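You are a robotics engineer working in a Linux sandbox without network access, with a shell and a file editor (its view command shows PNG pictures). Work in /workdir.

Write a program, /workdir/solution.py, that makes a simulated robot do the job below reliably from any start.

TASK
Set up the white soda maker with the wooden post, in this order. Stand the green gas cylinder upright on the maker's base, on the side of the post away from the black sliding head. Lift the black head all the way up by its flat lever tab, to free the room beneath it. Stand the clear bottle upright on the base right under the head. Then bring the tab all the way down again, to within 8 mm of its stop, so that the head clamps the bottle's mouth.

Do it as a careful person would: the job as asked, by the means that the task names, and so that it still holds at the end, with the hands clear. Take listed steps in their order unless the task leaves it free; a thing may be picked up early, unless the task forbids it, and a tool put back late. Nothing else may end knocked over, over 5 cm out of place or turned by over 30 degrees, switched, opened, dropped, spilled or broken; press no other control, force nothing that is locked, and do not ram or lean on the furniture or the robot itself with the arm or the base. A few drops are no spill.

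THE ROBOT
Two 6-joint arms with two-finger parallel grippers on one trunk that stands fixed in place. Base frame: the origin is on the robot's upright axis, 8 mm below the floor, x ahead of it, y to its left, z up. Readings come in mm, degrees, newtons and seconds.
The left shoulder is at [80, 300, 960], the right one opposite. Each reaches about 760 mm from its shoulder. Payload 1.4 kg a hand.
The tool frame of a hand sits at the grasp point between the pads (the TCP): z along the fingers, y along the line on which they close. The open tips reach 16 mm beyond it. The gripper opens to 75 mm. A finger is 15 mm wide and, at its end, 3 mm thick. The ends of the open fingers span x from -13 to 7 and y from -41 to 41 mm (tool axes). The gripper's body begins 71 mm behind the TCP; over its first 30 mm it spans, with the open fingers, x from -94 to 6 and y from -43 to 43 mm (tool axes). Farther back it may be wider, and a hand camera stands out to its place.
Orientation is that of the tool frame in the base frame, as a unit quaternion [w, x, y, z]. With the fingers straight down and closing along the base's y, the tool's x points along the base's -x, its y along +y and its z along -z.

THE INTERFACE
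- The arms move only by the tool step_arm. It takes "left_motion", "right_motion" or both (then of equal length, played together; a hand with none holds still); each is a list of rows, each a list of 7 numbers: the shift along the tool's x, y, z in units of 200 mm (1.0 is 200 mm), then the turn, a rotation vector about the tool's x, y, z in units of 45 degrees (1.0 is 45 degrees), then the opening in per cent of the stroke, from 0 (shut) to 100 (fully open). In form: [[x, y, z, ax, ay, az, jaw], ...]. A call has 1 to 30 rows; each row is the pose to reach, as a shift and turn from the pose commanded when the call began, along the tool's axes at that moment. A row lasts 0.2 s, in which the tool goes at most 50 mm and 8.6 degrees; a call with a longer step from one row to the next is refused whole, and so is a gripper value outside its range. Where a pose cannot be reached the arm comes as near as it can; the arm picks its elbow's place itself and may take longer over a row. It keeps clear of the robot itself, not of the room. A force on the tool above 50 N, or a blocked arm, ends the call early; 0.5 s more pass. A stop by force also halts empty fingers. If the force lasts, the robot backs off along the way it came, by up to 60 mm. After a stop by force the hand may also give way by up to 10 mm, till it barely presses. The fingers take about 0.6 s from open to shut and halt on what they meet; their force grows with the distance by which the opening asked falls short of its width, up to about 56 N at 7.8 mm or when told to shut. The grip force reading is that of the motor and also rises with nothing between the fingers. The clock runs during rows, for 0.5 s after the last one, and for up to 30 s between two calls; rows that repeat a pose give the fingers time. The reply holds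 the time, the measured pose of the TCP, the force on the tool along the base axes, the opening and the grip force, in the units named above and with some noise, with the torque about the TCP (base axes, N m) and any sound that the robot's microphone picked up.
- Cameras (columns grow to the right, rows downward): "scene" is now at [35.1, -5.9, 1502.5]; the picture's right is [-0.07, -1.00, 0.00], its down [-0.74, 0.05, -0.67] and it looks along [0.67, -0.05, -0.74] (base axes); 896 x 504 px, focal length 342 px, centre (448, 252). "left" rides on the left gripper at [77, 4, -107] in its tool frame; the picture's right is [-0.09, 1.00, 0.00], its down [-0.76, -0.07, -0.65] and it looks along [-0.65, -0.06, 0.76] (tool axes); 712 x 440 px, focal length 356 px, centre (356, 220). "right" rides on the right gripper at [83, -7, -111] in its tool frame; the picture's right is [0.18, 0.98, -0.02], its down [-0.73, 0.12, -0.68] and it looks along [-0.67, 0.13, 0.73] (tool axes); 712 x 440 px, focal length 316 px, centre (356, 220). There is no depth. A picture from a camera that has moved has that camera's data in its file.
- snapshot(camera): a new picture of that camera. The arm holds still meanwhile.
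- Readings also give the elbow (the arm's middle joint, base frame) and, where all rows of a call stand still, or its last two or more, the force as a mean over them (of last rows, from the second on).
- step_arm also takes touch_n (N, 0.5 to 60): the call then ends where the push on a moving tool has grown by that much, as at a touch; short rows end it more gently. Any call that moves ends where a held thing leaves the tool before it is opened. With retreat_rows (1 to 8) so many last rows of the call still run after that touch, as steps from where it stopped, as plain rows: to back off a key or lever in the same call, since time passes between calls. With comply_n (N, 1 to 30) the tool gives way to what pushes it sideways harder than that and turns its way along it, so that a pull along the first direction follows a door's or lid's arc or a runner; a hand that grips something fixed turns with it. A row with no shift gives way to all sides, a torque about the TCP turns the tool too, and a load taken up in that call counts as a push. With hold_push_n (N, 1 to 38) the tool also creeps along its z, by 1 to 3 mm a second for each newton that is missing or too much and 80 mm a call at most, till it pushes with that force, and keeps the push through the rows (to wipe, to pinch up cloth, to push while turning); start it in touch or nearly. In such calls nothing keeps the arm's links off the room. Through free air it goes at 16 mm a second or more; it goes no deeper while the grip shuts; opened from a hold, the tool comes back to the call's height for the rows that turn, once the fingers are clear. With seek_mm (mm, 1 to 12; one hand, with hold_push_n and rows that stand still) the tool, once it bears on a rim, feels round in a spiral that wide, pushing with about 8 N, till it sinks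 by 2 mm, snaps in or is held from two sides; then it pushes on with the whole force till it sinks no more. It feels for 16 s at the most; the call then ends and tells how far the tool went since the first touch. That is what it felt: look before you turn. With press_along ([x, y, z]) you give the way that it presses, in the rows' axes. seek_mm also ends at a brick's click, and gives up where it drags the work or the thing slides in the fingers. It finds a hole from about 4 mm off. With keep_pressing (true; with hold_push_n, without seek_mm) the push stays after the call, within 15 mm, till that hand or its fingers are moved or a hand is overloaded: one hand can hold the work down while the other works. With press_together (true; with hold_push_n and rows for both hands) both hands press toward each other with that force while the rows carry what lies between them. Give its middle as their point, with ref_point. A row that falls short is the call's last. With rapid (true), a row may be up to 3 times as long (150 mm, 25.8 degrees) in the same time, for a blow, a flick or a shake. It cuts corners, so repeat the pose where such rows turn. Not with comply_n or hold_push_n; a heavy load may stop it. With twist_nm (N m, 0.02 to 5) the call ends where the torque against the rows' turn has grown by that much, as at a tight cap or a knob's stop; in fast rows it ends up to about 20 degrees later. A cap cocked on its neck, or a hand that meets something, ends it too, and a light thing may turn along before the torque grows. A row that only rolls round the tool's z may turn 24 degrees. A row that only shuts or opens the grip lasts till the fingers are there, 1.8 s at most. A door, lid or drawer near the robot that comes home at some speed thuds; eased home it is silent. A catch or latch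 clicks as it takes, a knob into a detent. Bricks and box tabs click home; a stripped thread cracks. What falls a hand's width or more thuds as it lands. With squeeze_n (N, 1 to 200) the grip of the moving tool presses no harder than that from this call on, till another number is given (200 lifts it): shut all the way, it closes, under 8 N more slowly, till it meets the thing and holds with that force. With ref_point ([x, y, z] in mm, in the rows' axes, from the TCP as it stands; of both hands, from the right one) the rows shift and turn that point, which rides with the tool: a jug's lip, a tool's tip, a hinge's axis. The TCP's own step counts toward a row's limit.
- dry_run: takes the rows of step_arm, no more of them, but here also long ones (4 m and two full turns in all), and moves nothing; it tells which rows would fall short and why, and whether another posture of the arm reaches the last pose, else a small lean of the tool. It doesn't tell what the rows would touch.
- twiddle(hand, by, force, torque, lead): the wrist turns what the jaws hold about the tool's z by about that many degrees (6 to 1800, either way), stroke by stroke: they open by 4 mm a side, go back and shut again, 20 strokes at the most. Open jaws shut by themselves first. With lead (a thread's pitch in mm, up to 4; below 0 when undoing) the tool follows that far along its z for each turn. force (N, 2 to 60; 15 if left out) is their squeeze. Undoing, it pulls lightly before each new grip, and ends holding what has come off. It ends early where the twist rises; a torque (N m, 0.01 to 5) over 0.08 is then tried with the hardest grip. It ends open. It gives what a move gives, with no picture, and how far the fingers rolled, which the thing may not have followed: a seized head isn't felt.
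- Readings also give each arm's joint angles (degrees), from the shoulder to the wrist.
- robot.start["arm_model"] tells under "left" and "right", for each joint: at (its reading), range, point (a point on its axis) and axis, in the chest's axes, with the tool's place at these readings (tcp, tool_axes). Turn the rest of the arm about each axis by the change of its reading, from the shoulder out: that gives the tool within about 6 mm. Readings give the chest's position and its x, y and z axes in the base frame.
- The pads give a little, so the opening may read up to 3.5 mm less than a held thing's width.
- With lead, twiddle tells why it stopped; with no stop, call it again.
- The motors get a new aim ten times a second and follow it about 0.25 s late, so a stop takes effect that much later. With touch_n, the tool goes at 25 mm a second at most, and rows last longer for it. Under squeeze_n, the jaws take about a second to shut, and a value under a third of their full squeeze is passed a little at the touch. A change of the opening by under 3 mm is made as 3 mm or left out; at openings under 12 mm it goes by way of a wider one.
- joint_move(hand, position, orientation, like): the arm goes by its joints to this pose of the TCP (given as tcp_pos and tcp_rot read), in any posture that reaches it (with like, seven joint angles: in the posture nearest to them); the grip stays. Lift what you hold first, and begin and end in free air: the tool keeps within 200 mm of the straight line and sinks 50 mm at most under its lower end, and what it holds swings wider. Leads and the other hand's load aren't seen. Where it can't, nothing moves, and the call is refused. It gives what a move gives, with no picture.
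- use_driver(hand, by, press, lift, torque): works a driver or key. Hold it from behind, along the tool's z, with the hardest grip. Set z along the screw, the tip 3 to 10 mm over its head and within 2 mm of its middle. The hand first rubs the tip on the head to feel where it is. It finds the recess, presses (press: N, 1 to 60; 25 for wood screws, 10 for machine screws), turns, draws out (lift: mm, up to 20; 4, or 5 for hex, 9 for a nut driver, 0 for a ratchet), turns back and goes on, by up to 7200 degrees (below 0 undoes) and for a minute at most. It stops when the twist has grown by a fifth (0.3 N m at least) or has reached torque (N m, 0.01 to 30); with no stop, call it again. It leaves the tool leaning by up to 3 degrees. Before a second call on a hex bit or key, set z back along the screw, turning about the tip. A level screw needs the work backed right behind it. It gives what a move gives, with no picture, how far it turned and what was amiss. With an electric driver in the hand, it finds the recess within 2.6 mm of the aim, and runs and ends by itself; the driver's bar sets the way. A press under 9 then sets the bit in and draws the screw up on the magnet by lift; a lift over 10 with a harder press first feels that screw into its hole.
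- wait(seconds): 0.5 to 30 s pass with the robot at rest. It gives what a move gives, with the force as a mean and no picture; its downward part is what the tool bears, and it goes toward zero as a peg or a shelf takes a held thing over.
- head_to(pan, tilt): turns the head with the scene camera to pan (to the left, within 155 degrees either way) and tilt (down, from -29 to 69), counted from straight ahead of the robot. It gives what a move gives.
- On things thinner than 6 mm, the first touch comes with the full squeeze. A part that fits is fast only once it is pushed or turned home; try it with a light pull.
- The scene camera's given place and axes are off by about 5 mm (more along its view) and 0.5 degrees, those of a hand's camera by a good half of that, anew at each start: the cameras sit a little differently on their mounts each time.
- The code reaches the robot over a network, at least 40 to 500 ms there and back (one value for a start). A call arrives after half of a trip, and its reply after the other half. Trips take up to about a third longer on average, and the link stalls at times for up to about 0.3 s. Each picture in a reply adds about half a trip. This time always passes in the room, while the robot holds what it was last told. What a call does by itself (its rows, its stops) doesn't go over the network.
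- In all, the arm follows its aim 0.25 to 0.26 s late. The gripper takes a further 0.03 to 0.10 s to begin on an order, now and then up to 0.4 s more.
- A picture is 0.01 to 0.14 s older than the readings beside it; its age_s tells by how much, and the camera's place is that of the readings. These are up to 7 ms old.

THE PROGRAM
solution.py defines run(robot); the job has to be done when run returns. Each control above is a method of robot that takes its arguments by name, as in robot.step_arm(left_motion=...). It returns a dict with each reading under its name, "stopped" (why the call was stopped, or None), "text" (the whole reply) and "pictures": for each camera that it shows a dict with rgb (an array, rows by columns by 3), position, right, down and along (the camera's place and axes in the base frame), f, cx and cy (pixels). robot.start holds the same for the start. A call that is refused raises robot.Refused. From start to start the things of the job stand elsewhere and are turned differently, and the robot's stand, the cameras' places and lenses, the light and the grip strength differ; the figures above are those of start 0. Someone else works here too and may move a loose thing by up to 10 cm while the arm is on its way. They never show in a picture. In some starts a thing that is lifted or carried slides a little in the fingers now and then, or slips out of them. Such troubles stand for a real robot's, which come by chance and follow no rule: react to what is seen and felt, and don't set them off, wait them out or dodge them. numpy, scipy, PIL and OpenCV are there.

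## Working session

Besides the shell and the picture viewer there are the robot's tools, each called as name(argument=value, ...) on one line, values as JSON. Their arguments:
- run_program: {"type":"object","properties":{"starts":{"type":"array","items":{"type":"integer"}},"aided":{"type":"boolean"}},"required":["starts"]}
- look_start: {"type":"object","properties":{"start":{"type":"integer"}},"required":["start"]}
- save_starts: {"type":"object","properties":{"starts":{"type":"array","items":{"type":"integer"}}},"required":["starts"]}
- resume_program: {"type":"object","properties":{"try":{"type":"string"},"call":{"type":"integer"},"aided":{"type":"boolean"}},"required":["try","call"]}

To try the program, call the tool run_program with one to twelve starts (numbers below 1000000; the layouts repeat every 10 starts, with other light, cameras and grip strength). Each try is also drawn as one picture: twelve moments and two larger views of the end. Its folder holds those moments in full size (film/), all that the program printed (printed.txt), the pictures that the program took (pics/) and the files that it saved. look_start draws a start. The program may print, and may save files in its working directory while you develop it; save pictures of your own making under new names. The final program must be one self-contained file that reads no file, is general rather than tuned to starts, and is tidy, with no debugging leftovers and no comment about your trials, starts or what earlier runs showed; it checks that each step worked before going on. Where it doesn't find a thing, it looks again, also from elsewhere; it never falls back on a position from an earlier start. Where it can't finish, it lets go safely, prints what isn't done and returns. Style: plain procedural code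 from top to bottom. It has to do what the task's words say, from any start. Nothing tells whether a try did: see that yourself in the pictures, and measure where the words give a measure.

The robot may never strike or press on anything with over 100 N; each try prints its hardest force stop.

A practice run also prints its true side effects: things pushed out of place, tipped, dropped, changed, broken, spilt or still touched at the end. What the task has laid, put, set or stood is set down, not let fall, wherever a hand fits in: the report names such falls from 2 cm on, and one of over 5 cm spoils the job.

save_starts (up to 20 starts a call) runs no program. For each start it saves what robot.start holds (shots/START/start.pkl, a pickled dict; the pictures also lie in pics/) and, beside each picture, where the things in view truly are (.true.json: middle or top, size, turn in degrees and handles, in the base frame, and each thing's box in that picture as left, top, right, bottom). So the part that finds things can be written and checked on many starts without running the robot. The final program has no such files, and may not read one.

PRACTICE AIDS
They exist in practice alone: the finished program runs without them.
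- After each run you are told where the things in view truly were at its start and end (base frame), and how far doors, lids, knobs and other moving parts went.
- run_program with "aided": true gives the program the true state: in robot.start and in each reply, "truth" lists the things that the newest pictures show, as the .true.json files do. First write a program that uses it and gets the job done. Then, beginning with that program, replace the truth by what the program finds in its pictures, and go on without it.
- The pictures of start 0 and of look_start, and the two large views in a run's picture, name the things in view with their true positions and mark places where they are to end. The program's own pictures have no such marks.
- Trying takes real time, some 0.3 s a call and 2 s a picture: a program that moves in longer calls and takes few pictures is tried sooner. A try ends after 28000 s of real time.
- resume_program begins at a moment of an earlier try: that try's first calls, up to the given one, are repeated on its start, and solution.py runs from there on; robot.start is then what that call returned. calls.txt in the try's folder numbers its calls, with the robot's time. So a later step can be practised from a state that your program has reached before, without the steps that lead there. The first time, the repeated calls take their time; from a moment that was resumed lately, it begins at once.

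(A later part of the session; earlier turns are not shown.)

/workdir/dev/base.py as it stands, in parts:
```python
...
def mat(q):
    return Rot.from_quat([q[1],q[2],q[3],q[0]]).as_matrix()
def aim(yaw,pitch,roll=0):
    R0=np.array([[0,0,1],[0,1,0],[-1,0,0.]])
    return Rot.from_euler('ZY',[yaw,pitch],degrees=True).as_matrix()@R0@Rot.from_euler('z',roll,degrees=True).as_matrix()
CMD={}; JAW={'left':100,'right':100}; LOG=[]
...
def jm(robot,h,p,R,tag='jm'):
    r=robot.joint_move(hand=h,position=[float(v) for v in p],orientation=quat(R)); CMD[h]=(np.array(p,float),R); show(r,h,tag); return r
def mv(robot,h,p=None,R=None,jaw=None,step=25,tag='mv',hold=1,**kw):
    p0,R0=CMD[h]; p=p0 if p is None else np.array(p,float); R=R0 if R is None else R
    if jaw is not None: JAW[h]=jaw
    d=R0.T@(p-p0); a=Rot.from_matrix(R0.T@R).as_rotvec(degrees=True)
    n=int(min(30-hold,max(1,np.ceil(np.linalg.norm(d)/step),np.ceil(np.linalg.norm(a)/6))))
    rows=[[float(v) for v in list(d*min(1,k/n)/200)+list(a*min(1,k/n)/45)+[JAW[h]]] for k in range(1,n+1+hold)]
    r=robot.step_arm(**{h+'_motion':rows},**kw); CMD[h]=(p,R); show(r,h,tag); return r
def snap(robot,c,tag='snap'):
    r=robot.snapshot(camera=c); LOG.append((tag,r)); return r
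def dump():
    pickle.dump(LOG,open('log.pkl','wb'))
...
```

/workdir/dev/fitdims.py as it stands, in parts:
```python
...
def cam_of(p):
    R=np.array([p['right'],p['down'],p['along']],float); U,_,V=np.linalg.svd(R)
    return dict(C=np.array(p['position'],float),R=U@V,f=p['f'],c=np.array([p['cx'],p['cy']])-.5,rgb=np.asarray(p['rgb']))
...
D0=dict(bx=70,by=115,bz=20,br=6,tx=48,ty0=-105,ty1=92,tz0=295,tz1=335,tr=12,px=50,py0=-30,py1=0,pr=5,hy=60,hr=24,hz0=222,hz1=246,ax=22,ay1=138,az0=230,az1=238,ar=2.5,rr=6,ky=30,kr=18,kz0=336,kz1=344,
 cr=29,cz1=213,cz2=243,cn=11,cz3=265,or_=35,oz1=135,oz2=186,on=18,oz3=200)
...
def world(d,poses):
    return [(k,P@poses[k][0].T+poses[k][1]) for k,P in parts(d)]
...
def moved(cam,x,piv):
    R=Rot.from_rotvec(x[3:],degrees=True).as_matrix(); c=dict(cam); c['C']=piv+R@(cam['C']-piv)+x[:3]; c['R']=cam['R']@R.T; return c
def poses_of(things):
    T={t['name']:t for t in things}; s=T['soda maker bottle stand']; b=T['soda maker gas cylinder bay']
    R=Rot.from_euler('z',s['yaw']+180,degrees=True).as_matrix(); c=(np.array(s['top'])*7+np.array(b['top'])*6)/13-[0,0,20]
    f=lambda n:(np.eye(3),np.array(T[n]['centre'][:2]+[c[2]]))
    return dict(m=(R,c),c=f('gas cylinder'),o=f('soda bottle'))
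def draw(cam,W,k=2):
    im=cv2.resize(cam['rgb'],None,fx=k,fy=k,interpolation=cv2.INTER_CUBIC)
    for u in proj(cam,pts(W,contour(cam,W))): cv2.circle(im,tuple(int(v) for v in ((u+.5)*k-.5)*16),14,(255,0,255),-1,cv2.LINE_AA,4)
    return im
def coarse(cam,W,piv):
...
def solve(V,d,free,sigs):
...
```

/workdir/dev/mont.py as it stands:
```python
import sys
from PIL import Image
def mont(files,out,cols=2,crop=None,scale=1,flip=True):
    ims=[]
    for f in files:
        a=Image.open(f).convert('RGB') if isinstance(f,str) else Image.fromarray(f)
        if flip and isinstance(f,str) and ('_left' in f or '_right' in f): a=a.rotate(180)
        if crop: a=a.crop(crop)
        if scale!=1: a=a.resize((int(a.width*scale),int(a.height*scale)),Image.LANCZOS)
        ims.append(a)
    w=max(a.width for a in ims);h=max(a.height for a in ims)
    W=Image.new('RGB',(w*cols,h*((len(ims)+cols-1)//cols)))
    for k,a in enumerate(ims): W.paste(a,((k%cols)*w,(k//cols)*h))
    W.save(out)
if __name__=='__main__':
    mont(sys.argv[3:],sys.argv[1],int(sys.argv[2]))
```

run_program(starts=[10,11,12,13,14,15,16,17,18,19], aided=true)

```text
start 10: the program ran to its end; ended at 24 s after 23 calls; force stops 0; side effects: none; picture: runs/004_start10/film.png
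truly, at the start (base frame, mm): gas cylinder middle [581.0, -206.0, 1021.0], turned 48.0 degrees; soda maker gas cylinder bay top [740.0, -89.0, 908.0], turned -163.0 degrees; soda maker sealing head middle [698.0, 54.0, 1122.0], slid to 44.0 (shut 0.0, open 44.0); soda bottle middle [593.0, 137.0, 988.0], turned 102.0 degrees; soda maker bottle stand top [703.0, 36.0, 908.0], turned -163.0 degrees
truly, at the end (base frame, mm): gas cylinder middle [581.0, -206.0, 1021.0], turned 48.0 degrees; soda maker gas cylinder bay top [740.0, -89.0, 908.0], turned -163.0 degrees; soda maker sealing head middle [698.0, 54.0, 1122.0], slid to 44.0 (shut 0.0, open 44.0); soda bottle middle [593.0, 137.0, 988.0], turned 102.0 degrees; soda maker bottle stand top [703.0, 36.0, 908.0], turned -163.0 degrees
truly, parts that move: soda maker sealing head slides from 0 (shut) to 44 (open) mm: 44 at the start, 44 to 44 on the way, 44 at the end

start 11: the program ran to its end; ended at 24 s after 23 calls; force stops 0; side effects: none; picture: runs/004_start11/film.png
truly, at the start (base frame, mm): gas cylinder middle [621.0, -129.0, 1022.0], turned -151.0 degrees; soda maker gas cylinder bay top [762.0, -82.0, 910.0], turned -159.0 degrees; soda maker sealing head middle [710.0, 57.0, 1124.0], slid to 44.0 (shut 0.0, open 44.0); soda bottle middle [551.0, 133.0, 990.0], turned -40.0 degrees; soda maker bottle stand top [716.0, 39.0, 910.0], turned -159.0 degrees
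truly, at the end (base frame, mm): gas cylinder middle [621.0, -129.0, 1022.0], turned -151.0 degrees; soda maker gas cylinder bay top [762.0, -82.0, 910.0], turned -159.0 degrees; soda maker sealing head middle [710.0, 57.0, 1124.0], slid to 44.0 (shut 0.0, open 44.0); soda bottle middle [551.0, 133.0, 990.0], turned -40.0 degrees; soda maker bottle stand top [716.0, 39.0, 910.0], turned -159.0 degrees
truly, parts that move: soda maker sealing head slides from 0 (shut) to 44 (open) mm: 44 at the start, 44 to 44 on the way, 44 at the end

start 12: the program ran to its end; ended at 21 s after 23 calls; force stops 0; side effects: none; picture: runs/004_start12/film.png
truly, at the start (base frame, mm): gas cylinder middle [577.0, -262.0, 1013.0], turned -79.0 degrees; soda maker gas cylinder bay top [651.0, -39.0, 900.0], turned -163.0 degrees; soda maker sealing head middle [608.0, 104.0, 1114.0], slid to 44.0 (shut 0.0, open 44.0); soda bottle middle [516.0, 332.0, 980.0], turned 132.0 degrees; soda maker bottle stand top [614.0, 86.0, 900.0], turned -163.0 degrees; can of lager middle [792.0, -237.0, 955.0], turned 157.0 degrees; soda maker middle [631.0, 28.0, 1048.0], turned -163.0 degrees
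truly, at the end (base frame, mm): gas cylinder middle [577.0, -262.0, 1013.0], turned -79.0 degrees; soda maker gas cylinder bay top [651.0, -39.0, 900.0], turned -163.0 degrees; soda maker sealing head middle [608.0, 104.0, 1114.0], slid to 44.0 (shut 0.0, open 44.0); soda bottle middle [516.0, 332.0, 980.0], turned 132.0 degrees; soda maker bottle stand top [614.0, 86.0, 900.0], turned -163.0 degrees; soda maker gas button middle [623.0, 57.0, 1220.0], slid to -0.0 (shut 0.0, open 6.0); soda maker middle [631.0, 28.0, 1048.0], turned -163.0 degrees
truly, parts that move: soda maker sealing head slides from 0 (shut) to 44 (open) mm: 44 at the start, 44 to 44 on the way, 44 at the end; soda maker gas button slides from 0 (shut) to 6 (open) mm: -0 at the start, -0 to -0 on the way, -0 at the end

start 13: the program ran to its end; ended at 20 s after 23 calls; force stops 0; side effects: none; picture: runs/004_start13/film.png
truly, at the start (base frame, mm): gas cylinder middle [704.0, -235.0, 1016.0], turned 87.0 degrees; soda maker gas cylinder bay top [707.0, -6.0, 904.0], turned -176.0 degrees; soda maker sealing head middle [695.0, 143.0, 1118.0], slid to 44.0 (shut 0.0, open 44.0); soda bottle middle [515.0, 351.0, 984.0], turned 152.0 degrees; soda maker bottle stand top [697.0, 124.0, 904.0], turned -176.0 degrees; mayonnaise jar middle [562.0, -164.0, 947.0], turned 169.0 degrees; lid middle [562.0, -164.0, 1005.0], turned 169.0 degrees
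truly, at the end (base frame, mm): gas cylinder middle [704.0, -235.0, 1016.0], turned 87.0 degrees; soda maker gas cylinder bay top [707.0, -6.0, 904.0], turned -176.0 degrees; soda maker sealing head middle [695.0, 143.0, 1118.0], slid to 44.0 (shut 0.0, open 44.0); soda bottle middle [515.0, 351.0, 984.0], turned 152.0 degrees; soda maker bottle stand top [697.0, 124.0, 904.0], turned -176.0 degrees; lid middle [562.0, -164.0, 1005.0], turned 169.0 degrees; mayonnaise jar middle [562.0, -164.0, 947.0], turned 169.0 degrees; soda maker gas button middle [699.0, 94.0, 1223.0], slid to -0.0 (shut 0.0, open 6.0)
truly, parts that move: soda maker sealing head slides from 0 (shut) to 44 (open) mm: 44 at the start, 44 to 44 on the way, 44 at the end; soda maker gas button slides from 0 (shut) to 6 (open) mm: -0 at the start, -0 to -0 on the way, -0 at the end

start 14: the program ran to its end; ended at 25 s after 23 calls; force stops 0; side effects: none; picture: runs/004_start14/film.png
truly, at the start (base frame, mm): gas cylinder middle [638.0, -397.0, 1004.0], turned 74.0 degrees; soda maker gas cylinder bay top [687.0, -277.0, 892.0], turned 176.0 degrees; soda maker sealing head middle [697.0, -128.0, 1106.0], slid to 44.0 (shut 0.0, open 44.0); soda bottle middle [595.0, 38.0, 972.0], turned 24.0 degrees; soda maker bottle stand top [695.0, -147.0, 892.0], turned 176.0 degrees
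truly, at the end (base frame, mm): gas cylinder middle [638.0, -397.0, 1004.0], turned 74.0 degrees; soda maker gas cylinder bay top [687.0, -277.0, 892.0], turned 176.0 degrees; soda maker sealing head middle [697.0, -128.0, 1106.0], slid to 44.0 (shut 0.0, open 44.0); soda bottle middle [595.0, 38.0, 972.0], turned 24.0 degrees; soda maker bottle stand top [695.0, -147.0, 892.0], turned 176.0 degrees; soda maker middle [692.0, -207.0, 1039.0], turned 176.0 degrees; soda maker gas button middle [693.0, -177.0, 1212.0], slid to -0.0 (shut 0.0, open 6.0)
truly, parts that move: soda maker sealing head slides from 0 (shut) to 44 (open) mm: 44 at the start, 44 to 44 on the way, 44 at the end; soda maker gas button slides from 0 (shut) to 6 (open) mm: -0 at the start, -0 to -0 on the way, -0 at the end

start 15: the program ran to its end; ended at 25 s after 23 calls; force stops 0; side effects: none; picture: runs/004_start15/film.png
truly, at the start (base frame, mm): gas cylinder middle [680.0, -354.0, 1020.0], turned -15.0 degrees; soda maker gas cylinder bay top [674.0, -222.0, 908.0], turned 175.0 degrees; soda maker sealing head middle [688.0, -74.0, 1122.0], slid to 44.0 (shut 0.0, open 44.0); soda bottle middle [647.0, 132.0, 988.0], turned 92.0 degrees; soda maker bottle stand top [686.0, -93.0, 908.0], turned 175.0 degrees; soda maker middle [681.0, -152.0, 1055.0], turned 175.0 degrees
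truly, at the end (base frame, mm): gas cylinder middle [680.0, -354.0, 1020.0], turned -15.0 degrees; soda maker gas cylinder bay top [674.0, -222.0, 908.0], turned 175.0 degrees; soda maker sealing head middle [688.0, -74.0, 1122.0], slid to 44.0 (shut 0.0, open 44.0); soda bottle middle [647.0, 132.0, 988.0], turned 92.0 degrees; soda maker bottle stand top [686.0, -93.0, 908.0], turned 175.0 degrees; soda maker middle [681.0, -152.0, 1055.0], turned 175.0 degrees; soda maker gas button middle [684.0, -122.0, 1228.0], slid to -0.0 (shut 0.0, open 6.0)
truly, parts that move: soda maker sealing head slides from 0 (shut) to 44 (open) mm: 44 at the start, 44 to 44 on the way, 44 at the end; soda maker gas button slides from 0 (shut) to 6 (open) mm: -0 at the start, -0 to -0 on the way, -0 at the end

start 16: the program ran to its end; ended at 25 s after 23 calls; force stops 0; side effects: none; picture: runs/004_start16/film.png
truly, at the start (base frame, mm): gas cylinder middle [638.0, -476.0, 1009.0], turned -72.0 degrees; soda maker gas cylinder bay top [663.0, -271.0, 896.0], turned 176.0 degrees; soda maker sealing head middle [673.0, -122.0, 1110.0], slid to 44.0 (shut 0.0, open 44.0); soda bottle middle [520.0, -21.0, 976.0], turned -134.0 degrees; soda maker bottle stand top [672.0, -141.0, 896.0], turned 176.0 degrees; soda maker middle [667.0, -201.0, 1044.0], turned 176.0 degrees; soda maker gas button middle [670.0, -171.0, 1216.0], slid to -0.0 (shut 0.0, open 6.0)
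truly, at the end (base frame, mm): gas cylinder middle [638.0, -476.0, 1009.0], turned -72.0 degrees; soda maker gas cylinder bay top [663.0, -271.0, 896.0], turned 176.0 degrees; soda maker sealing head middle [673.0, -122.0, 1110.0], slid to 44.0 (shut 0.0, open 44.0); soda bottle middle [520.0, -21.0, 976.0], turned -134.0 degrees; soda maker bottle stand top [672.0, -141.0, 896.0], turned 176.0 degrees; soda maker middle [667.0, -201.0, 1044.0], turned 176.0 degrees; soda maker gas button middle [670.0, -171.0, 1216.0], slid to -0.0 (shut 0.0, open 6.0)
truly, parts that move: soda maker sealing head slides from 0 (shut) to 44 (open) mm: 44 at the start, 44 to 44 on the way, 44 at the end; soda maker gas button slides from 0 (shut) to 6 (open) mm: -0 at the start, -0 to -0 on the way, -0 at the end

start 17: the program ran to its end; ended at 23 s after 23 calls; force stops 0; side effects: none; picture: runs/004_start17/film.png
truly, at the start (base frame, mm): gas cylinder middle [676.0, -291.0, 1018.0], turned -83.0 degrees; soda maker gas cylinder bay top [708.0, -195.0, 906.0], turned -170.0 degrees; soda maker sealing head middle [681.0, -48.0, 1120.0], slid to 44.0 (shut 0.0, open 44.0); soda bottle middle [516.0, 8.0, 986.0], turned 13.0 degrees; soda maker bottle stand top [685.0, -67.0, 906.0], turned -170.0 degrees; can of chickpeas middle [523.0, -228.0, 941.0], turned -106.0 degrees; tin of sauerkraut middle [812.0, 172.0, 945.0], turned -136.0 degrees
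truly, at the end (base frame, mm): gas cylinder middle [676.0, -291.0, 1018.0], turned -83.0 degrees; soda maker gas cylinder bay top [708.0, -195.0, 906.0], turned -170.0 degrees; soda maker sealing head middle [681.0, -48.0, 1120.0], slid to 44.0 (shut 0.0, open 44.0); soda bottle middle [516.0, 8.0, 986.0], turned 13.0 degrees; soda maker bottle stand top [685.0, -67.0, 906.0], turned -170.0 degrees; can of chickpeas middle [523.0, -228.0, 941.0], turned -106.0 degrees; soda maker middle [695.0, -126.0, 1053.0], turned -170.0 degrees; soda maker gas button middle [690.0, -97.0, 1225.0], slid to -0.0 (shut 0.0, open 6.0)
truly, parts that move: soda maker sealing head slides from 0 (shut) to 44 (open) mm: 44 at the start, 44 to 44 on the way, 44 at the end; soda maker gas button slides from 0 (shut) to 6 (open) mm: -0 at the start, -0 to -0 on the way, -0 at the end

start 18: the program ran to its end; ended at 19 s after 23 calls; force stops 0; side effects: none; picture: runs/004_start18/film.png
truly, at the start (base frame, mm): gas cylinder middle [613.0, -166.0, 1018.0], turned -65.0 degrees; soda maker gas cylinder bay top [674.0, 24.0, 906.0], turned -174.0 degrees; soda maker sealing head middle [660.0, 172.0, 1120.0], slid to 44.0 (shut 0.0, open 44.0); soda bottle middle [500.0, 212.0, 986.0], turned 176.0 degrees; soda maker bottle stand top [662.0, 153.0, 906.0], turned -174.0 degrees; tin of beetroot middle [770.0, -254.0, 941.0], turned 155.0 degrees; muscade spice jar middle [719.0, 323.0, 932.0], turned -137.0 degrees
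truly, at the end (base frame, mm): gas cylinder middle [613.0, -166.0, 1018.0], turned -65.0 degrees; soda maker gas cylinder bay top [674.0, 24.0, 906.0], turned -174.0 degrees; soda maker sealing head middle [660.0, 172.0, 1120.0], slid to 44.0 (shut 0.0, open 44.0); soda bottle middle [500.0, 212.0, 986.0], turned 176.0 degrees; soda maker bottle stand top [662.0, 153.0, 906.0], turned -174.0 degrees; soda maker gas button middle [665.0, 123.0, 1225.0], slid to -0.0 (shut 0.0, open 6.0); soda maker middle [668.0, 93.0, 1053.0], turned -174.0 degrees; muscade spice jar middle [719.0, 323.0, 932.0], turned -137.0 degrees
truly, parts that move: soda maker sealing head slides from 0 (shut) to 44 (open) mm: 44 at the start, 44 to 44 on the way, 44 at the end; soda maker gas button slides from 0 (shut) to 6 (open) mm: -0 at the start, -0 to -0 on the way, -0 at the end

start 19: the program ran to its end; ended at 21 s after 23 calls; force stops 0; side effects: none; picture: runs/004_start19/film.png
truly, at the start (base frame, mm): gas cylinder middle [585.0, -247.0, 1013.0], turned -11.0 degrees; soda maker gas cylinder bay top [720.0, 12.0, 901.0], turned -179.0 degrees; soda maker sealing head middle [717.0, 161.0, 1115.0], slid to 44.0 (shut 0.0, open 44.0); soda bottle middle [645.0, 314.0, 981.0], turned 94.0 degrees; soda maker bottle stand top [717.0, 142.0, 901.0], turned -179.0 degrees; tin of tomatoes middle [742.0, -255.0, 936.0], turned 34.0 degrees; soda maker middle [719.0, 82.0, 1048.0], turned -179.0 degrees
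truly, at the end (base frame, mm): gas cylinder middle [585.0, -247.0, 1013.0], turned -11.0 degrees; soda maker gas cylinder bay top [720.0, 12.0, 901.0], turned -179.0 degrees; soda maker sealing head middle [717.0, 161.0, 1115.0], slid to 44.0 (shut 0.0, open 44.0); soda bottle middle [645.0, 314.0, 981.0], turned 94.0 degrees; soda maker bottle stand top [717.0, 142.0, 901.0], turned -179.0 degrees
truly, parts that move: soda maker sealing head slides from 0 (shut) to 44 (open) mm: 44 at the start, 44 to 44 on the way, 44 at the end
```

```bash
cd /workdir; cat > dev/e3.py <<'EOF'
def tr(robot,names,cams=('scene',)):
    for c in cams[::-1]: r=snap(robot,c)
    for t in r['truth']:
        if any(n in t['name'] for n in names) or t['name']=='soda maker':
            if 'centre' in t: print('   T',t['name'],t.get('centre'),t.get('tilt'),t.get('foot_top_z'),t.get('now'))
def show(r,h,tag=''):
    p=np.array(r[h+'_tcp_pos']);R=mat(r[h+'_tcp_rot'])
    e=p-CMD[h][0]; a=Rot.from_matrix(R@CMD[h][1].T).as_rotvec(degrees=True)
    print(tag,'p',p.round(),'err',e.round(1),a.round(1),'F',r[h+'_wrist_force'],'w',r[h+'_grip_width'],r[h+'_gripper_force'],r['stopped'] or '')
    LOG.append((tag,r))
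def run(robot):
    LOG.append(('start',robot.start))
    try:
        for h,s in (('left',1),('right',-1)):
            CMD[h]=(np.array(robot.start[h+'_tcp_pos']),mat(robot.start[h+'_tcp_rot']))
            r=mv(robot,h,[300,s*330,900],aim(0,90))
            r=jm(robot,h,[350,s*380,1080],aim(0,30))
        jm(robot,'left',[380,150,1080],aim(-40,35))
        h='right'; R=aim(10,7.4,-4.8); c=np.array([583,-209,888+175+8.]); d=aim(10,0)[:,2]
        mv(robot,h,c-70*d,R); tr(robot,['gas cyl'],('scene','right'))
        mv(robot,h,c+3*d,R,step=12); tr(robot,['gas cyl'],('scene','right'))
        mv(robot,h,jaw=0,hold=3,tag='shut'); tr(robot,['gas cyl'],('scene','right'))
        mv(robot,h,c+3*d+[0,0,35],step=6,tag='lift'); tr(robot,['gas cyl'],('scene','right','left'))
        for dz in (38,41,38,35,32):
            mv(robot,h,c+3*d+[0,0,dz],step=6,tag='dz%d'%dz); tr(robot,['gas cyl'])
        print(robot.dry_run(right_motion=[[0,0,2,0,0,0,0]])['text'])
        mv(robot,h,c+100*d+[0,0,32],step=12,tag='fwd'); tr(robot,['gas cyl'])
        mv(robot,h,c+100*d+[0,0,-3],step=5,tag='down'); tr(robot,['gas cyl'])
        mv(robot,h,jaw=100,hold=3,tag='open'); tr(robot,['gas cyl'])
        mv(robot,h,c-100*d); mv(robot,h,[430,-150,1100],aim(35,30))
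        h='left'; R=aim(0,-1.5,-90); print(R.round(1)); c=np.array([683,93,1122.]); d=aim(0,0)[:,2]
        mv(robot,h,[420,250,1100],aim(-15,10))
        b=np.array([591,135,888+165.]); R2=aim(-15,-1.5,1.7); d2=aim(-15,0)[:,2]
        mv(robot,h,b-80*d2,R2); tr(robot,['soda bottle'],('scene','left'))
        mv(robot,h,b,step=12); tr(robot,['soda bottle'],('scene','left'))
        mv(robot,h,jaw=0,hold=3,tag='shut'); tr(robot,['soda bottle'],('scene','left'))
        mv(robot,h,b+[0,0,35],step=6,tag='lift'); tr(robot,['soda bottle'],('scene','left','right'))
        mv(robot,h,b+[-20,-150,35],tag='side'); tr(robot,['soda bottle'])
        mv(robot,h,b+[-20,-150,-2],step=5,tag='down'); tr(robot,['soda bottle'])
        mv(robot,h,jaw=100,hold=3,tag='open'); tr(robot,['soda bottle'])
        mv(robot,h,b+[-20,-150,0]-90*d2)
        mv(robot,h,[450,200,1180])
        R=aim(-10,-1.5,-90+1.7); d=aim(-10,0)[:,2]
        mv(robot,h,c-150*d+[0,0,50],R)
        mv(robot,h,c-70*d,R); tr(robot,['head'],('scene','left'))
        mv(robot,h,c,step=12); tr(robot,['head'],('scene','left','right'))
        mv(robot,h,jaw=0,hold=3,tag='shut',squeeze_n=15); tr(robot,['head'],('scene','left'))
        for dz in (10,20,30,40,46,52):
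            mv(robot,h,c+[0,0,dz],step=5,tag='dz%d'%dz); tr(robot,['head'])
        mv(robot,h,jaw=40,hold=3,tag='open'); mv(robot,h,c-70*d+[0,0,46]); robot.wait(seconds=10); tr(robot,['head'],('scene','left','right'))
    finally:
        dump()
EOF
cat dev/base.py dev/e3.py > solution.py
```

```text
(no output)
```

run_program(starts=[0], aided=true)

```text
start 0: the program ran to its end; ended at 93 s after 88 calls; force stops 0; side effects: none; picture: runs/005_start0/film.png
truly, at the start (base frame, mm): gas cylinder middle [581.0, -206.0, 1021.0], turned 48.0 degrees; soda maker gas cylinder bay top [740.0, -89.0, 908.0], turned -163.0 degrees; soda maker sealing head middle [698.0, 54.0, 1122.0], slid to 44.0 (shut 0.0, open 44.0); soda bottle middle [593.0, 137.0, 988.0], turned 102.0 degrees; soda maker bottle stand top [703.0, 36.0, 908.0], turned -163.0 degrees
truly, at the end (base frame, mm): gas cylinder middle [674.0, -194.0, 1021.0], turned 50.0 degrees; soda maker gas cylinder bay top [741.0, -87.0, 908.0], turned -164.0 degrees; soda maker sealing head middle [701.0, 56.0, 1127.0], slid to 39.4 (shut 0.0, open 44.0); soda bottle middle [576.0, -14.0, 988.0], turned 93.0 degrees; soda maker bottle stand top [706.0, 38.0, 908.0], turned -164.0 degrees; soda maker gas button middle [714.0, 9.0, 1228.0], slid to -0.0 (shut 0.0, open 6.0); soda maker middle [722.0, -20.0, 1056.0], turned -164.0 degrees
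truly, parts that move: soda maker sealing head slides from 0 (shut) to 44 (open) mm: 44 at the start, 39.4 to 44 on the way, 39.4 at the end; soda maker gas button slides from 0 (shut) to 6 (open) mm: -0 at the start, -0 to -0 on the way, -0 at the end
 -2.2 -4.8] [0.3 0.2 0.4] F [-1.6, -1.1, -3.0] w 74.8 0.0 
mv p [ 534.  120. 1169.] err [-1.4  1.5 -3.2] [ 0.4  0.5 -0.1] F [-2.4, 1.7, -0.6] w 74.8 0.1 
mv p [ 612.  106. 1120.] err [-2.4  0.6 -2.3] [0.4 0.6 0.1] F [-5.5, 0.2, 0.0] w 74.8 0.0 
   T soda maker sealing head [698.0, 54.0, 1122.0] None None 44.0
   T soda maker [720.0, -22.0, 1056.0] 0 [888.0, 1223.0] None
mv p [ 681.   93. 1126.] err [-2.3 -0.4  4.2] [ 0.2 -0.6  0.2] F [-5.3, 1.2, -1.4] w 74.8 0.0 
   T soda maker sealing head [698.0, 54.0, 1122.0] None None 44.0
   T soda maker [720.0, -22.0, 1056.0] 0 [888.0, 1223.0] None
shut p [ 681.   93. 1127.] err [-2.3  0.1  4.9] [-0.2 -0.6  0.1] F [-4.4, 1.2, -1.2] w 12.1 19.8 
   T soda maker sealing head [698.0, 54.0, 1122.0] None None 44.0
   T soda maker [720.0, -22.0, 1056.0] 0 [888.0, 1223.0] None
dz10 p [ 681.   93. 1127.] err [-1.6  0.  -4.7] [-0.4  0.2  0.2] F [-6.5, 0.7, -1.0] w 11.9 19.6 
   T soda maker sealing head [698.0, 54.0, 1122.0] None None 44.0
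   T soda maker [721.0, -22.0, 1056.0] 0 [888.0, 1223.0] None
dz20 p [ 683.   93. 1128.] err [ -0.1  -0.4 -14. ] [-0.1  1.3  0.2] F [-6.3, 3.0, -3.1] w 12.1 20.0 
   T soda maker sealing head [699.0, 55.0, 1122.0] None None 44.0
   T soda maker [721.0, -21.0, 1056.0] 0 [888.0, 1223.0] None
dz30 p [ 684.   93. 1129.] err [  1.3   0.1 -23.3] [0.4 3.2 0.2] F [-5.7, 1.5, -3.7] w 12.5 18.8 
   T soda maker sealing head [701.0, 55.0, 1122.0] None None 44.0
   T soda maker [722.0, -21.0, 1056.0] 0 [888.0, 1223.0] None
dz40 p [ 685.   93. 1129.] err [  2.    0.  -32.7] [0.9 4.3 0.1] F [-5.1, 1.5, -4.4] w 13.2 19.2 
   T soda maker sealing head [701.0, 56.0, 1122.0] None None 43.9
   T soda maker [722.0, -20.0, 1056.0] 0 [888.0, 1223.0] None
dz46 p [ 685.   93. 1130.] err [  2.3   0.  -38.3] [1.4 5.2 0.2] F [-6.4, 1.9, -5.4] w 13.6 19.8 
   T soda maker sealing head [701.0, 56.0, 1122.0] None None 43.8
   T soda maker [723.0, -20.0, 1056.0] 0 [888.0, 1223.0] None
dz52 p [ 686.   93. 1132.] err [  3.    0.1 -42. ] [1.7 5.5 0.3] F [-9.0, 2.4, -7.7] w 14.1 18.3 
   T soda maker sealing head [702.0, 56.0, 1125.0] None None 41.5
   T soda maker [723.0, -20.0, 1056.0] 0 [888.0, 1223.0] None
open p [ 687.   93. 1141.] err [  3.7  -0.1 -32.8] [1.3 4.7 0.2] F [-2.6, 1.1, -3.2] w 30.4 1.8 
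mv p [ 616.  106. 1168.] err [ 2.4  0.4 -0.1] [ 0.2  0.1 -0.1] F [6.0, -1.0, 2.2] w 29.9 0.1 
   T soda maker sealing head [701.0, 56.0, 1127.0] None None 39.4
   T soda maker [722.0, -20.0, 1056.0] 0 [888.0, 1223.0] None
```

```bash
cd /workdir; grep -v "T soda maker \[" runs/005_start0/printed.txt | sed -n 6,60p; ls runs/005_start0/pics | grep png | tr '\n' ' '
```

```text
mv p [ 510. -222. 1067.] err [-4.5 -0.4 -4.4] [ 0.3  0.7 -0.1] F [-4.4, -1.8, -1.2] w 75.0 0.0 
   T gas cylinder [581.0, -206.0, 1021.0] 0 [888.0, 1153.0] None
mv p [ 584. -209. 1073.] err [-2.3 -0.6  1.8] [ 0.5 -0.3 -0.2] F [-4.9, -1.0, -0.6] w 75.0 0.2 
   T gas cylinder [581.0, -206.0, 1021.0] 0 [888.0, 1153.0] None
shut p [ 585. -207. 1074.] err [-1.4  1.1  3.1] [ 0.8 -0.2  0.2] F [-2.6, -0.8, -0.4] w 56.5 55.4 
   T gas cylinder [582.0, -209.0, 1021.0] 0 [888.0, 1153.0] None
lift p [ 582. -208. 1075.] err [ -3.7   0.5 -30.9] [-0.1  4.6  0.3] F [-3.0, 0.3, -5.4] w 56.5 54.9 
   T gas cylinder [578.0, -209.0, 1021.0] 0 [888.0, 1153.0] None
dz38 p [ 582. -207. 1075.] err [ -4.1   1.1 -34.3] [-0.2  5.3  0.1] F [-2.3, -0.4, -5.9] w 56.5 55.3 
   T gas cylinder [578.0, -210.0, 1021.0] 0 [888.0, 1153.0] None
dz41 p [ 582. -208. 1075.] err [ -4.4   0.8 -37.2] [-0.3  5.7  0.2] F [-1.6, -1.2, -6.0] w 56.5 55.1 
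   T gas cylinder [577.0, -210.0, 1021.0] 0 [888.0, 1153.0] None
dz38 p [ 582. -208. 1075.] err [ -4.4   0.6 -34.3] [-0.3  5.7  0.2] F [-0.3, -0.6, -4.5] w 56.5 54.6 
   T gas cylinder [577.0, -210.0, 1021.0] 0 [888.0, 1153.0] None
dz35 p [ 582. -208. 1075.] err [ -4.4   0.6 -31.3] [-0.3  5.7  0.2] F [2.1, 0.5, -2.4] w 56.5 54.9 
   T gas cylinder [577.0, -210.0, 1021.0] 0 [888.0, 1153.0] None
dz32 p [ 582. -207. 1074.] err [ -4.5   1.2 -28.5] [-0.3  5.6  0.2] F [2.1, 0.0, -0.9] w 56.5 54.6 
   T gas cylinder [577.0, -210.0, 1021.0] 0 [888.0, 1153.0] None
right hand would fall short: row 1 (row 1: the arm is stretched; short by 200.0 mm and 0.0 degrees; no clear posture reaches the last pose from here)
fwd p [ 674. -191. 1074.] err [ -8.    0.3 -28.6] [-0.1  5.2  0.2] F [-7.3, -1.9, -4.0] w 56.5 54.7 
   T gas cylinder [670.0, -194.0, 1021.0] 0 [888.0, 1153.0] None
down p [ 679. -190. 1074.] err [-2.9  1.1  6.3] [0.8 0.6 0.2] F [-1.3, -0.9, 3.0] w 56.3 54.2 
   T gas cylinder [675.0, -193.0, 1021.0] 1 [888.0, 1154.0] None
open p [ 679. -191. 1077.] err [-2.1  0.7  8.8] [ 0.8 -0.1  0.1] F [0.6, 0.3, 1.9] w 75.0 0.0 
   T gas cylinder [674.0, -194.0, 1021.0] 0 [888.0, 1153.0] None
mv p [ 487. -224. 1071.] err [ 2.9  2.9 -0.3] [ 0.4 -0.3  0.3] F [2.7, 0.1, 0.7] w 75.0 0.0 
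mv p [ 430. -153. 1098.] err [-0.4 -2.7 -2.5] [ 0.3 -0.2 -0.8] F [-2.6, -1.2, -1.8] w 75.0 0.1 
[[ 0.  0.  1.]
 [-1.  0.  0.]
 [-0. -1.  0.]]
mv p [ 420.  248. 1099.] err [-0.2 -1.9 -1.4] [ 0.3  0.4 -0.4] F [2.8, -0.8, 1.9] w 75.0 0.1 
mv p [ 511.  157. 1051.] err [-3.   1.2 -2.1] [-0.1  0.4  0. ] F [-4.9, 2.3, -0.3] w 75.0 0.0 
   T soda bottle [593.0, 137.0, 988.0] 0 [888.0, 1088.0] None
mv p [ 588.  134. 1055.] err [-2.5 -1.   1.7] [-0.2 -0.3  0.2] F [-5.5, 1.3, -0.2] w 75.0 0.0 
   T soda bottle [593.0, 137.0, 988.0] 0 [888.0, 1088.0] None
shut p [ 591.  134. 1069.] err [ 0.4 -1.  15.8] [-1.  -2.7  0.1] F [-1.6, 0.3, 0.4] w 45.3 46.9 
   T soda bottle [594.0, 133.0, 988.0] 1 [888.0, 1089.0] None
lift p [ 592.  134. 1080.] err [ 0.6 -0.7 -8.2] [0.3 1.  0.2] F [-2.1, 0.5, -3.4] w 39.6 55.1 
   T soda bottle [590.0, 135.0, 989.0] 2 [887.0, 1091.0] None
side p [ 570.  -14. 1082.] err [-0.7  1.4 -6.4] [ 0.4  1.2 -0. ] F [-4.0, 3.6, -0.6] w 39.6 55.3 
   T soda bottle [569.0, -10.0, 990.0] 3 [888.0, 1092.0] None
down p [ 573.  -15. 1078.] err [ 1.7  0.2 27.4] [-1.9 -2.5  0.2] F [-0.4, 1.6, 4.7] w 39.6 55.0 
   T soda bottle [575.0, -14.0, 988.0] 0 [888.0, 1088.0] None
open p [ 571.  -14. 1067.] err [ 0.3  1.1 16.3] [-1.1 -1.6  0.2] F [-1.3, 1.2, 2.2] w 74.8 0.0 
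   T soda bottle [576.0, -14.0, 988.0] 0 [888.0, 1088.0] None
mv p [ 486.    6. 1048.] err [ 1.6 -2.1 -5.5] [0.3 0.5 0.1] F [3.2, -1.3, 0.6] w 74.8 0.0 
mv p [ 452.  198. 1175.] err [ 1.8 -2.2 -4.8] [0.3 0.2 0.4] F [-1.6, -1.1, -3.0] w 74.8 0.0 
mv p [ 534.  120. 1169.] err [-1.4  1.5 -3.2] [ 0.4  0.5 -0.1] F [-2.4, 1.7, -0.6] w 74.8 0.1 
mv p [ 612.  106. 1120.] err [-2.4  0.6 -2.3] [0.4 0.6 0.1] F [-5.5, 0.2, 0.0] w 74.8 0.0 
   T soda maker sealing head [698.0, 54.0, 1122.0] None None 44.0
mv p [ 681.   93. 1126.] err [-2.3 -0.4  4.2] [ 0.2 -0.6  0.2] F [-5.3, 1.2, -1.4] w 74.8 0.0 
   T soda maker sealing head [698.0, 54.0, 1122.0] None None 44.0
shut p [ 681.   93. 1127.] err [-2.3  0.1  4.9] [-0.2 -0.6  0.1] F [-4.4, 1.2, -1.2] w 12.1 19.8 
   T soda maker sealing head [698.0, 54.0, 1122.0] None None 44.0
dz10 p [ 681.   93. 1127.] err [-1.6  0.  -4.7] [-0.4  0.2  0.2] F [-6.5, 0.7, -1.0] w 11.9 19.6 
000_left.png 000_right.png 000_scene.png 008_right.png 009_scene.png 011_right.png 012_scene.png 014_right.png 015_scene.png 017_left.png 018_right.png 019_scene.png 021_scene.png 023_scene.png 025_scene.png 027_scene.png 029_scene.png 032_scene.png 034_scene.png 036_scene.png 042_left.png 043_scene.png 045_left.png 046_scene.png 048_left.png 049_scene.png 051_right.png 052_left.png 053_scene.png 055_scene.png 057_scene.png 059_scene.png 065_left.png 066_scene.png 068_right.png 069_left.png 070_scene.png 073_left.png 074_scene.png 076_scene.png 078_scene.png 080_scene.png 082_scene.png 084_scene.png 086_scene.png 091_right.png 092_left.png 093_scene.png 
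```

```bash
cd /workdir; P=runs/005_start0/pics; python3 dev/mont.py viz/a.png 2 $P/014_right.png $P/042_left.png $P/052_left.png $P/051_right.png $P/065_left.png $P/069_left.png
cat > dev/kin.py <<'EOF'
import pickle,numpy as np,glob
from scipy.spatial.transform import Rotation as Rot
L=pickle.load(open('runs/005_start0/log.pkl','rb'))
M=L[0][1]['arm_model']
for h in M:
    m=M[h]; P=np.array(m['point']+[m['tcp']]); A=np.array(m['axis']); T=np.array(m['tool_axes']).T
    for j in range(7):
        R=Rot.from_rotvec(A[j]*np.radians((90 if j==5 else 0)-m['at'][j])).as_matrix()
        P[j+1:]=(P[j+1:]-P[j])@R.T+P[j]; A[j+1:]=A[j+1:]@R.T; T=R@T
    print(P.round(1).tolist(),A.round(3).tolist(),T.round(3).tolist())
    E=[]
    for tag,r in L:
        if h+'_joint angles' not in r: continue
        q=np.array(r[h+'_joint angles'])-[0,0,0,0,0,90,0]; p=P[7].copy(); R=T.copy()
        for j in range(6,-1,-1):
            Q=Rot.from_rotvec(A[j]*np.radians(q[j])).as_matrix(); p=Q@(p-P[j])+P[j]; R=Q@R
        E.append(p+r['chest position']-r[h+'_tcp_pos'])
    print(np.abs(E).max(0))
EOF
python3 dev/kin.py
```

```text
[[60.0, 300.0, -40.9], [80.0, 300.0, 0.0], [80.0, 300.0, 0.0], [80.0, 300.0, 264.0], [20.0, 299.9, 508.9], [-19.5, 300.0, 582.9], [20.0, 300.0, 618.2], [64.0, 300.0, 749.3]] [[0.0, 0.0, -1.0], [-0.0, 1.0, 0.0], [0.0, 0.0, 0.0], [-0.0, 1.0, 0.0], [-0.0, 1.0, 0.0], [-1.0, -0.0, -0.0], [0.0, 0.0, -1.0]] [[1.0, -0.0, -0.0], [0.0, 1.0, -0.0], [0.0, 0.0, 1.0]]
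[0.43111162 0.48872914 0.91865045]
[[60.0, -300.0, -40.9], [80.0, -300.0, 0.0], [80.0, -300.0, 0.0], [80.0, -300.0, 264.0], [20.1, -300.0, 509.0], [-19.4, -300.0, 583.1], [20.1, -300.0, 618.3], [64.1, -300.0, 749.3]] [[0.0, 0.0, 1.0], [0.0, 1.0, 0.0], [0.0, 0.0, 0.0], [0.0, 1.0, 0.0], [0.0, 1.0, 0.0], [1.0, -0.0, -0.0], [0.0, -0.0, 1.0]] [[1.0, 0.0, 0.0], [-0.0, 1.0, -0.0], [-0.0, 0.0, 1.0]]
[0.4353067  0.48437379 0.62188045]
```

View /workdir/viz/a.png

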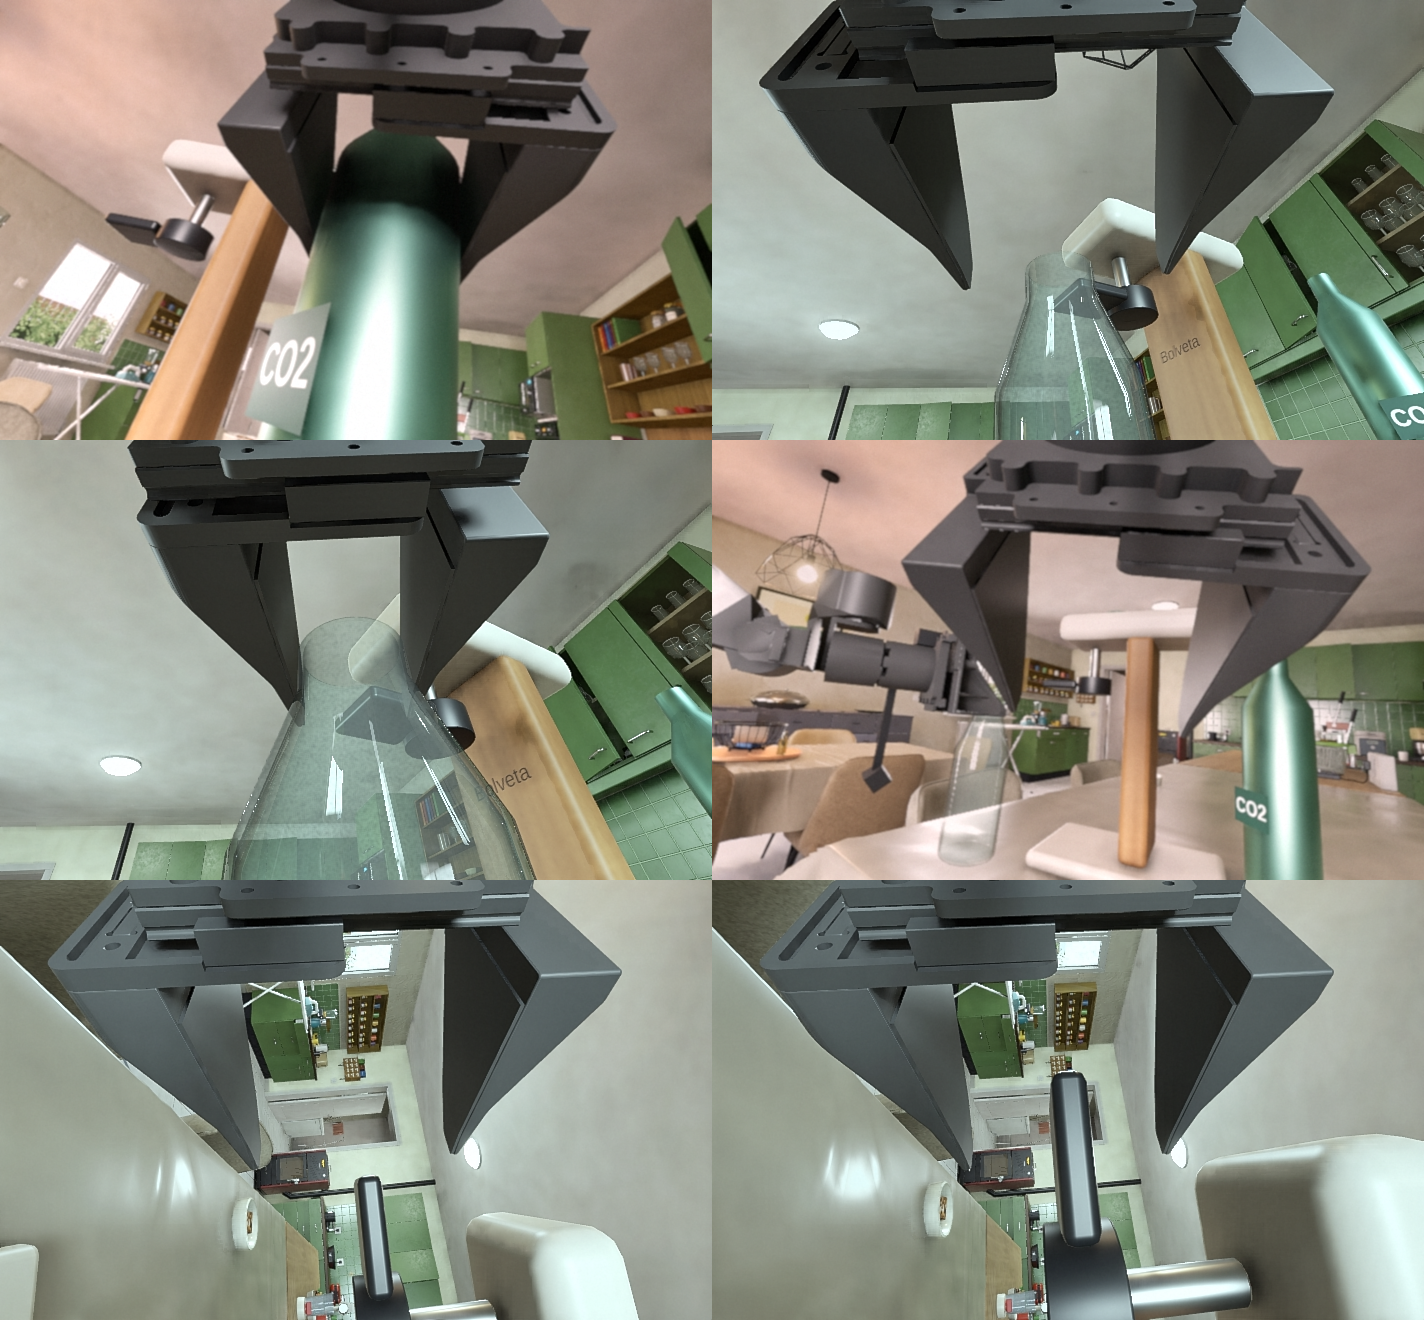

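```bash
cd /workdir; cat > dev/fitdims2.py <<'EOF'
import sys; sys.path.insert(0,'dev')
import fitdims as F
from fitdims import *
from mont import mont
d=dict(D0); d.update(bz=20,br=7,tx=50,ty0=-110,ty1=97,tr=14,px=50,py0=-29,py1=3,pr=8,hr=26,ax=20,ay1=133,az0=228,az1=240,ar=4,rr=8,kr=20,kz0=335,kz1=343,cz1=209,cz2=241,or_=36,oz1=131,oz2=188)
V=[]
def add(log,sel=None):
    PO=poses_of(log[0][1]['truth']); k=0
    for tag,r in log:
        if 'left_tcp_pos' in r: last=r
        if tag!='snap': continue
        for t in r['truth']:
            if t['name'] in('gas cylinder','soda bottle'): PO={**PO,'c' if 'gas' in t['name'] else 'o':(np.eye(3),np.array(t['centre'][:2]+[PO['m'][1][2]]))}
        for h,p in r['pictures'].items():
            cam=cam_of(p)
            if h!='scene':
                k+=1
                if sel and k not in sel: continue
                piv=np.array(last[h+'_tcp_pos']); V.append(dict(n=h,cam=cam,poses=PO,piv=piv,sd=[8,8,8,5,5,5],x=coarse(cam,world(d,PO),piv),w=3 if sel else 1))
            elif not sel and last is log[-7][1]: V.append(dict(n=h,cam=cam,poses=PO,piv=cam['C'],sd=[6,6,6,.6,.6,.6],x=np.zeros(6)))
add(pickle.load(open('runs/005_start0/log.pkl','rb')),[1,2,6,7,11,13])
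for n in range(10,20): add(pickle.load(open(f'runs/004_start{n}/log.pkl','rb')))
solve(V,d,[],[6,5,4,4,3,3,2,2])
res=solve(V,d,[k for k in d if k not in('cz3','oz3','hy','ky','bz')],[1.5,1.5,1,1,1,1,1])
print({k:round(float(x),1) for k,x in d.items()})
for v,r in zip(V,res):
    if v['n']!='scene': print(v['n'],v['x'].round(1),round(r,2))
mont([draw(moved(v['cam'],v['x'],v['piv']),world(d,v['poses']),1)[::-1,::-1] for v in V[:6]],'viz/a.png')
# fingers
def fparts(d):
    g=type('o',(),d); out=[]
    S=[(g.z0,g.a0,g.b0,g.t0),(g.z1,g.a1,g.b1,g.t1),(-38,g.a2,g.b2,g.t2),(-71,-94,6,25)]
    for s in(-1,1):
        for i in range(3): out.append(('f',np.array([[x,s*(37.5+y),z] for z,a,b,t in S[i:i+2] for x in(a,b) for y in(0,t)])))
    return out
F.parts=fparts; oc=F.contour
F.contour=lambda cam,W,step=3:[c for c in oc(cam,W,step) if c[0]%3<2]
d=dict(z0=16,a0=-7,b0=7,t0=2.5,z1=-5,a1=-25,b1=6.7,t1=5,a2=-58,b2=6.3,t2=16); V=[]
for f in sorted(glob.glob('shots/*/start.pkl')):
    s=pickle.load(open(f,'rb'))
    for h in('left','right'):
        cam=cam_of(s['pictures'][h]); q=s[h+'_tcp_rot']; PO={'f':(Rot.from_quat(q[1:]+q[:1]).as_matrix(),np.array(s[h+'_tcp_pos']))}
        V.append(dict(cam=cam,poses=PO,piv=cam['C'],sd=[3,3,3,.1,.1,.1],x=np.zeros(6)))
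solve(V,d,[],[12,10,8,6,5,4,3,3,2]); res=solve(V,d,[k for k in d if k not in('z0',)],[3,2,2,1.5,1.5,1,1,1,1])
print({k:round(float(x),1) for k,x in d.items()},np.round(np.percentile(res,[50,90,100]),2)); X=np.array([v['x'] for v in V]); print(X.mean(0).round(2),X.std(0).round(2),abs(X).max(0).round(1))
mont([F.draw(moved(v['cam'],v['x'],v['piv']),F.world(d,v['poses']),1) for v in V[:2]],'viz/b.png')
EOF
export OMP_NUM_THREADS=1; time python3 dev/fitdims2.py
```

```text
{'bx': 69.8, 'by': 114.9, 'bz': 20.0, 'br': 9.2, 'tx': 48.5, 'ty0': -109.0, 'ty1': 98.1, 'tz0': 295.2, 'tz1': 334.5, 'tr': 11.1, 'px': 52.7, 'py0': -30.8, 'py1': 6.4, 'pr': 20.9, 'hy': 60.0, 'hr': 25.1, 'hz0': 222.0, 'hz1': 245.6, 'ax': 22.9, 'ay1': 131.7, 'az0': 228.0, 'az1': 239.5, 'ar': 1.7, 'rr': 7.8, 'ky': 30.0, 'kr': 19.2, 'kz0': 335.0, 'kz1': 343.3, 'cr': 28.8, 'cz1': 209.9, 'cz2': 241.3, 'cn': 11.1, 'cz3': 265.0, 'or_': 36.2, 'oz1': 131.1, 'oz2': 188.7, 'on': 18.4, 'oz3': 200.0}
right [  1.3   1.9 -14.2   2.4   3.7  -0. ] 0.27
right [  3.2   0.5 -13.    2.1   3.9   0.4] 0.27
left [ 1.2  3.2 -3.7 -0.6  2.   0.1] 0.28
left [ 0.8 -1.1 -7.9 -0.4  2.  -0.7] 0.19
left [-0.8 -2.9 -7.7 -0.5  1.3  0.6] 0.24
left [ 1.3 -1.9 -8.1 -0.9  1.3  0.3] 0.19
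left [-2.8 -1.8 -0.8 -1.2  1.7  1.1] 0.24
right [-8.  -1.8 -4.1  4.3  3.8 -1.7] 0.25
left [-1.2 -4.3  5.7 -0.9 -2.8 -2.1] 0.31
right [-3.4  0.   2.3  2.3 -0.8  1.3] 0.25
left [-0.7  3.7 -0.2  1.4 -1.2 -0.4] 0.29
right [-1.  -2.2  2.5  4.9  4.2 -2. ] 0.21
left [ 1.3 -0.9 -7.   0.8  1.6  0.6] 0.24
right [ 0.  -4.6  4.1  1.4 -0.1  3. ] 0.27
left [-8.7  3.8  5.1 -0.2 -2.2  0.4] 0.28
right [-2.5  1.   0.9  2.7  1.  -1.2] 0.24
left [ 3.9 -0.8 -5.3  0.8  0.1 -1.3] 0.29
right [-6.7 -0.6  6.2 -0.8  0.5 -2. ] 0.24
left [-2.3  4.3  0.3 -0.8 -1.9 -1.1] 0.28
right [-8.7 -1.9 -0.3  1.3  0.7 -0.8] 0.24
left [-4.9  2.8  7.3 -1.2 -1.4  1.9] 0.31
right [ 1.2  3.9  0.6  0.4 -0.5  0.4] 0.24
left [-1.3  0.3  1.4 -1.5 -0.9 -0.5] 0.25
right [ 4.5 -0.5 -3.  -0.4  1.2  0.4] 0.28
left [-3.5  1.9 -2.5 -1.9  1.   1.3] 0.23
right [-6.1 -1.1 -4.7  3.3  4.6 -3.5] 0.24
{'z0': 16.0, 'a0': -7.3, 'b0': 5.3, 't0': 2.7, 'z1': -12.5, 'a1': -28.0, 'b1': 6.6, 't1': 6.6, 'a2': -44.0, 'b2': 7.1, 't2': 16.9} [0.22 0.27 0.32]
[-0.    0.62  0.68  0.   -0.   -0.  ] [2.39 1.74 3.04 0.06 0.02 0.04] [5.5 4.3 7.7 0.1 0.  0.1]
real	0m56.015s
user	0m54.370s
sys	0m1.399s
```

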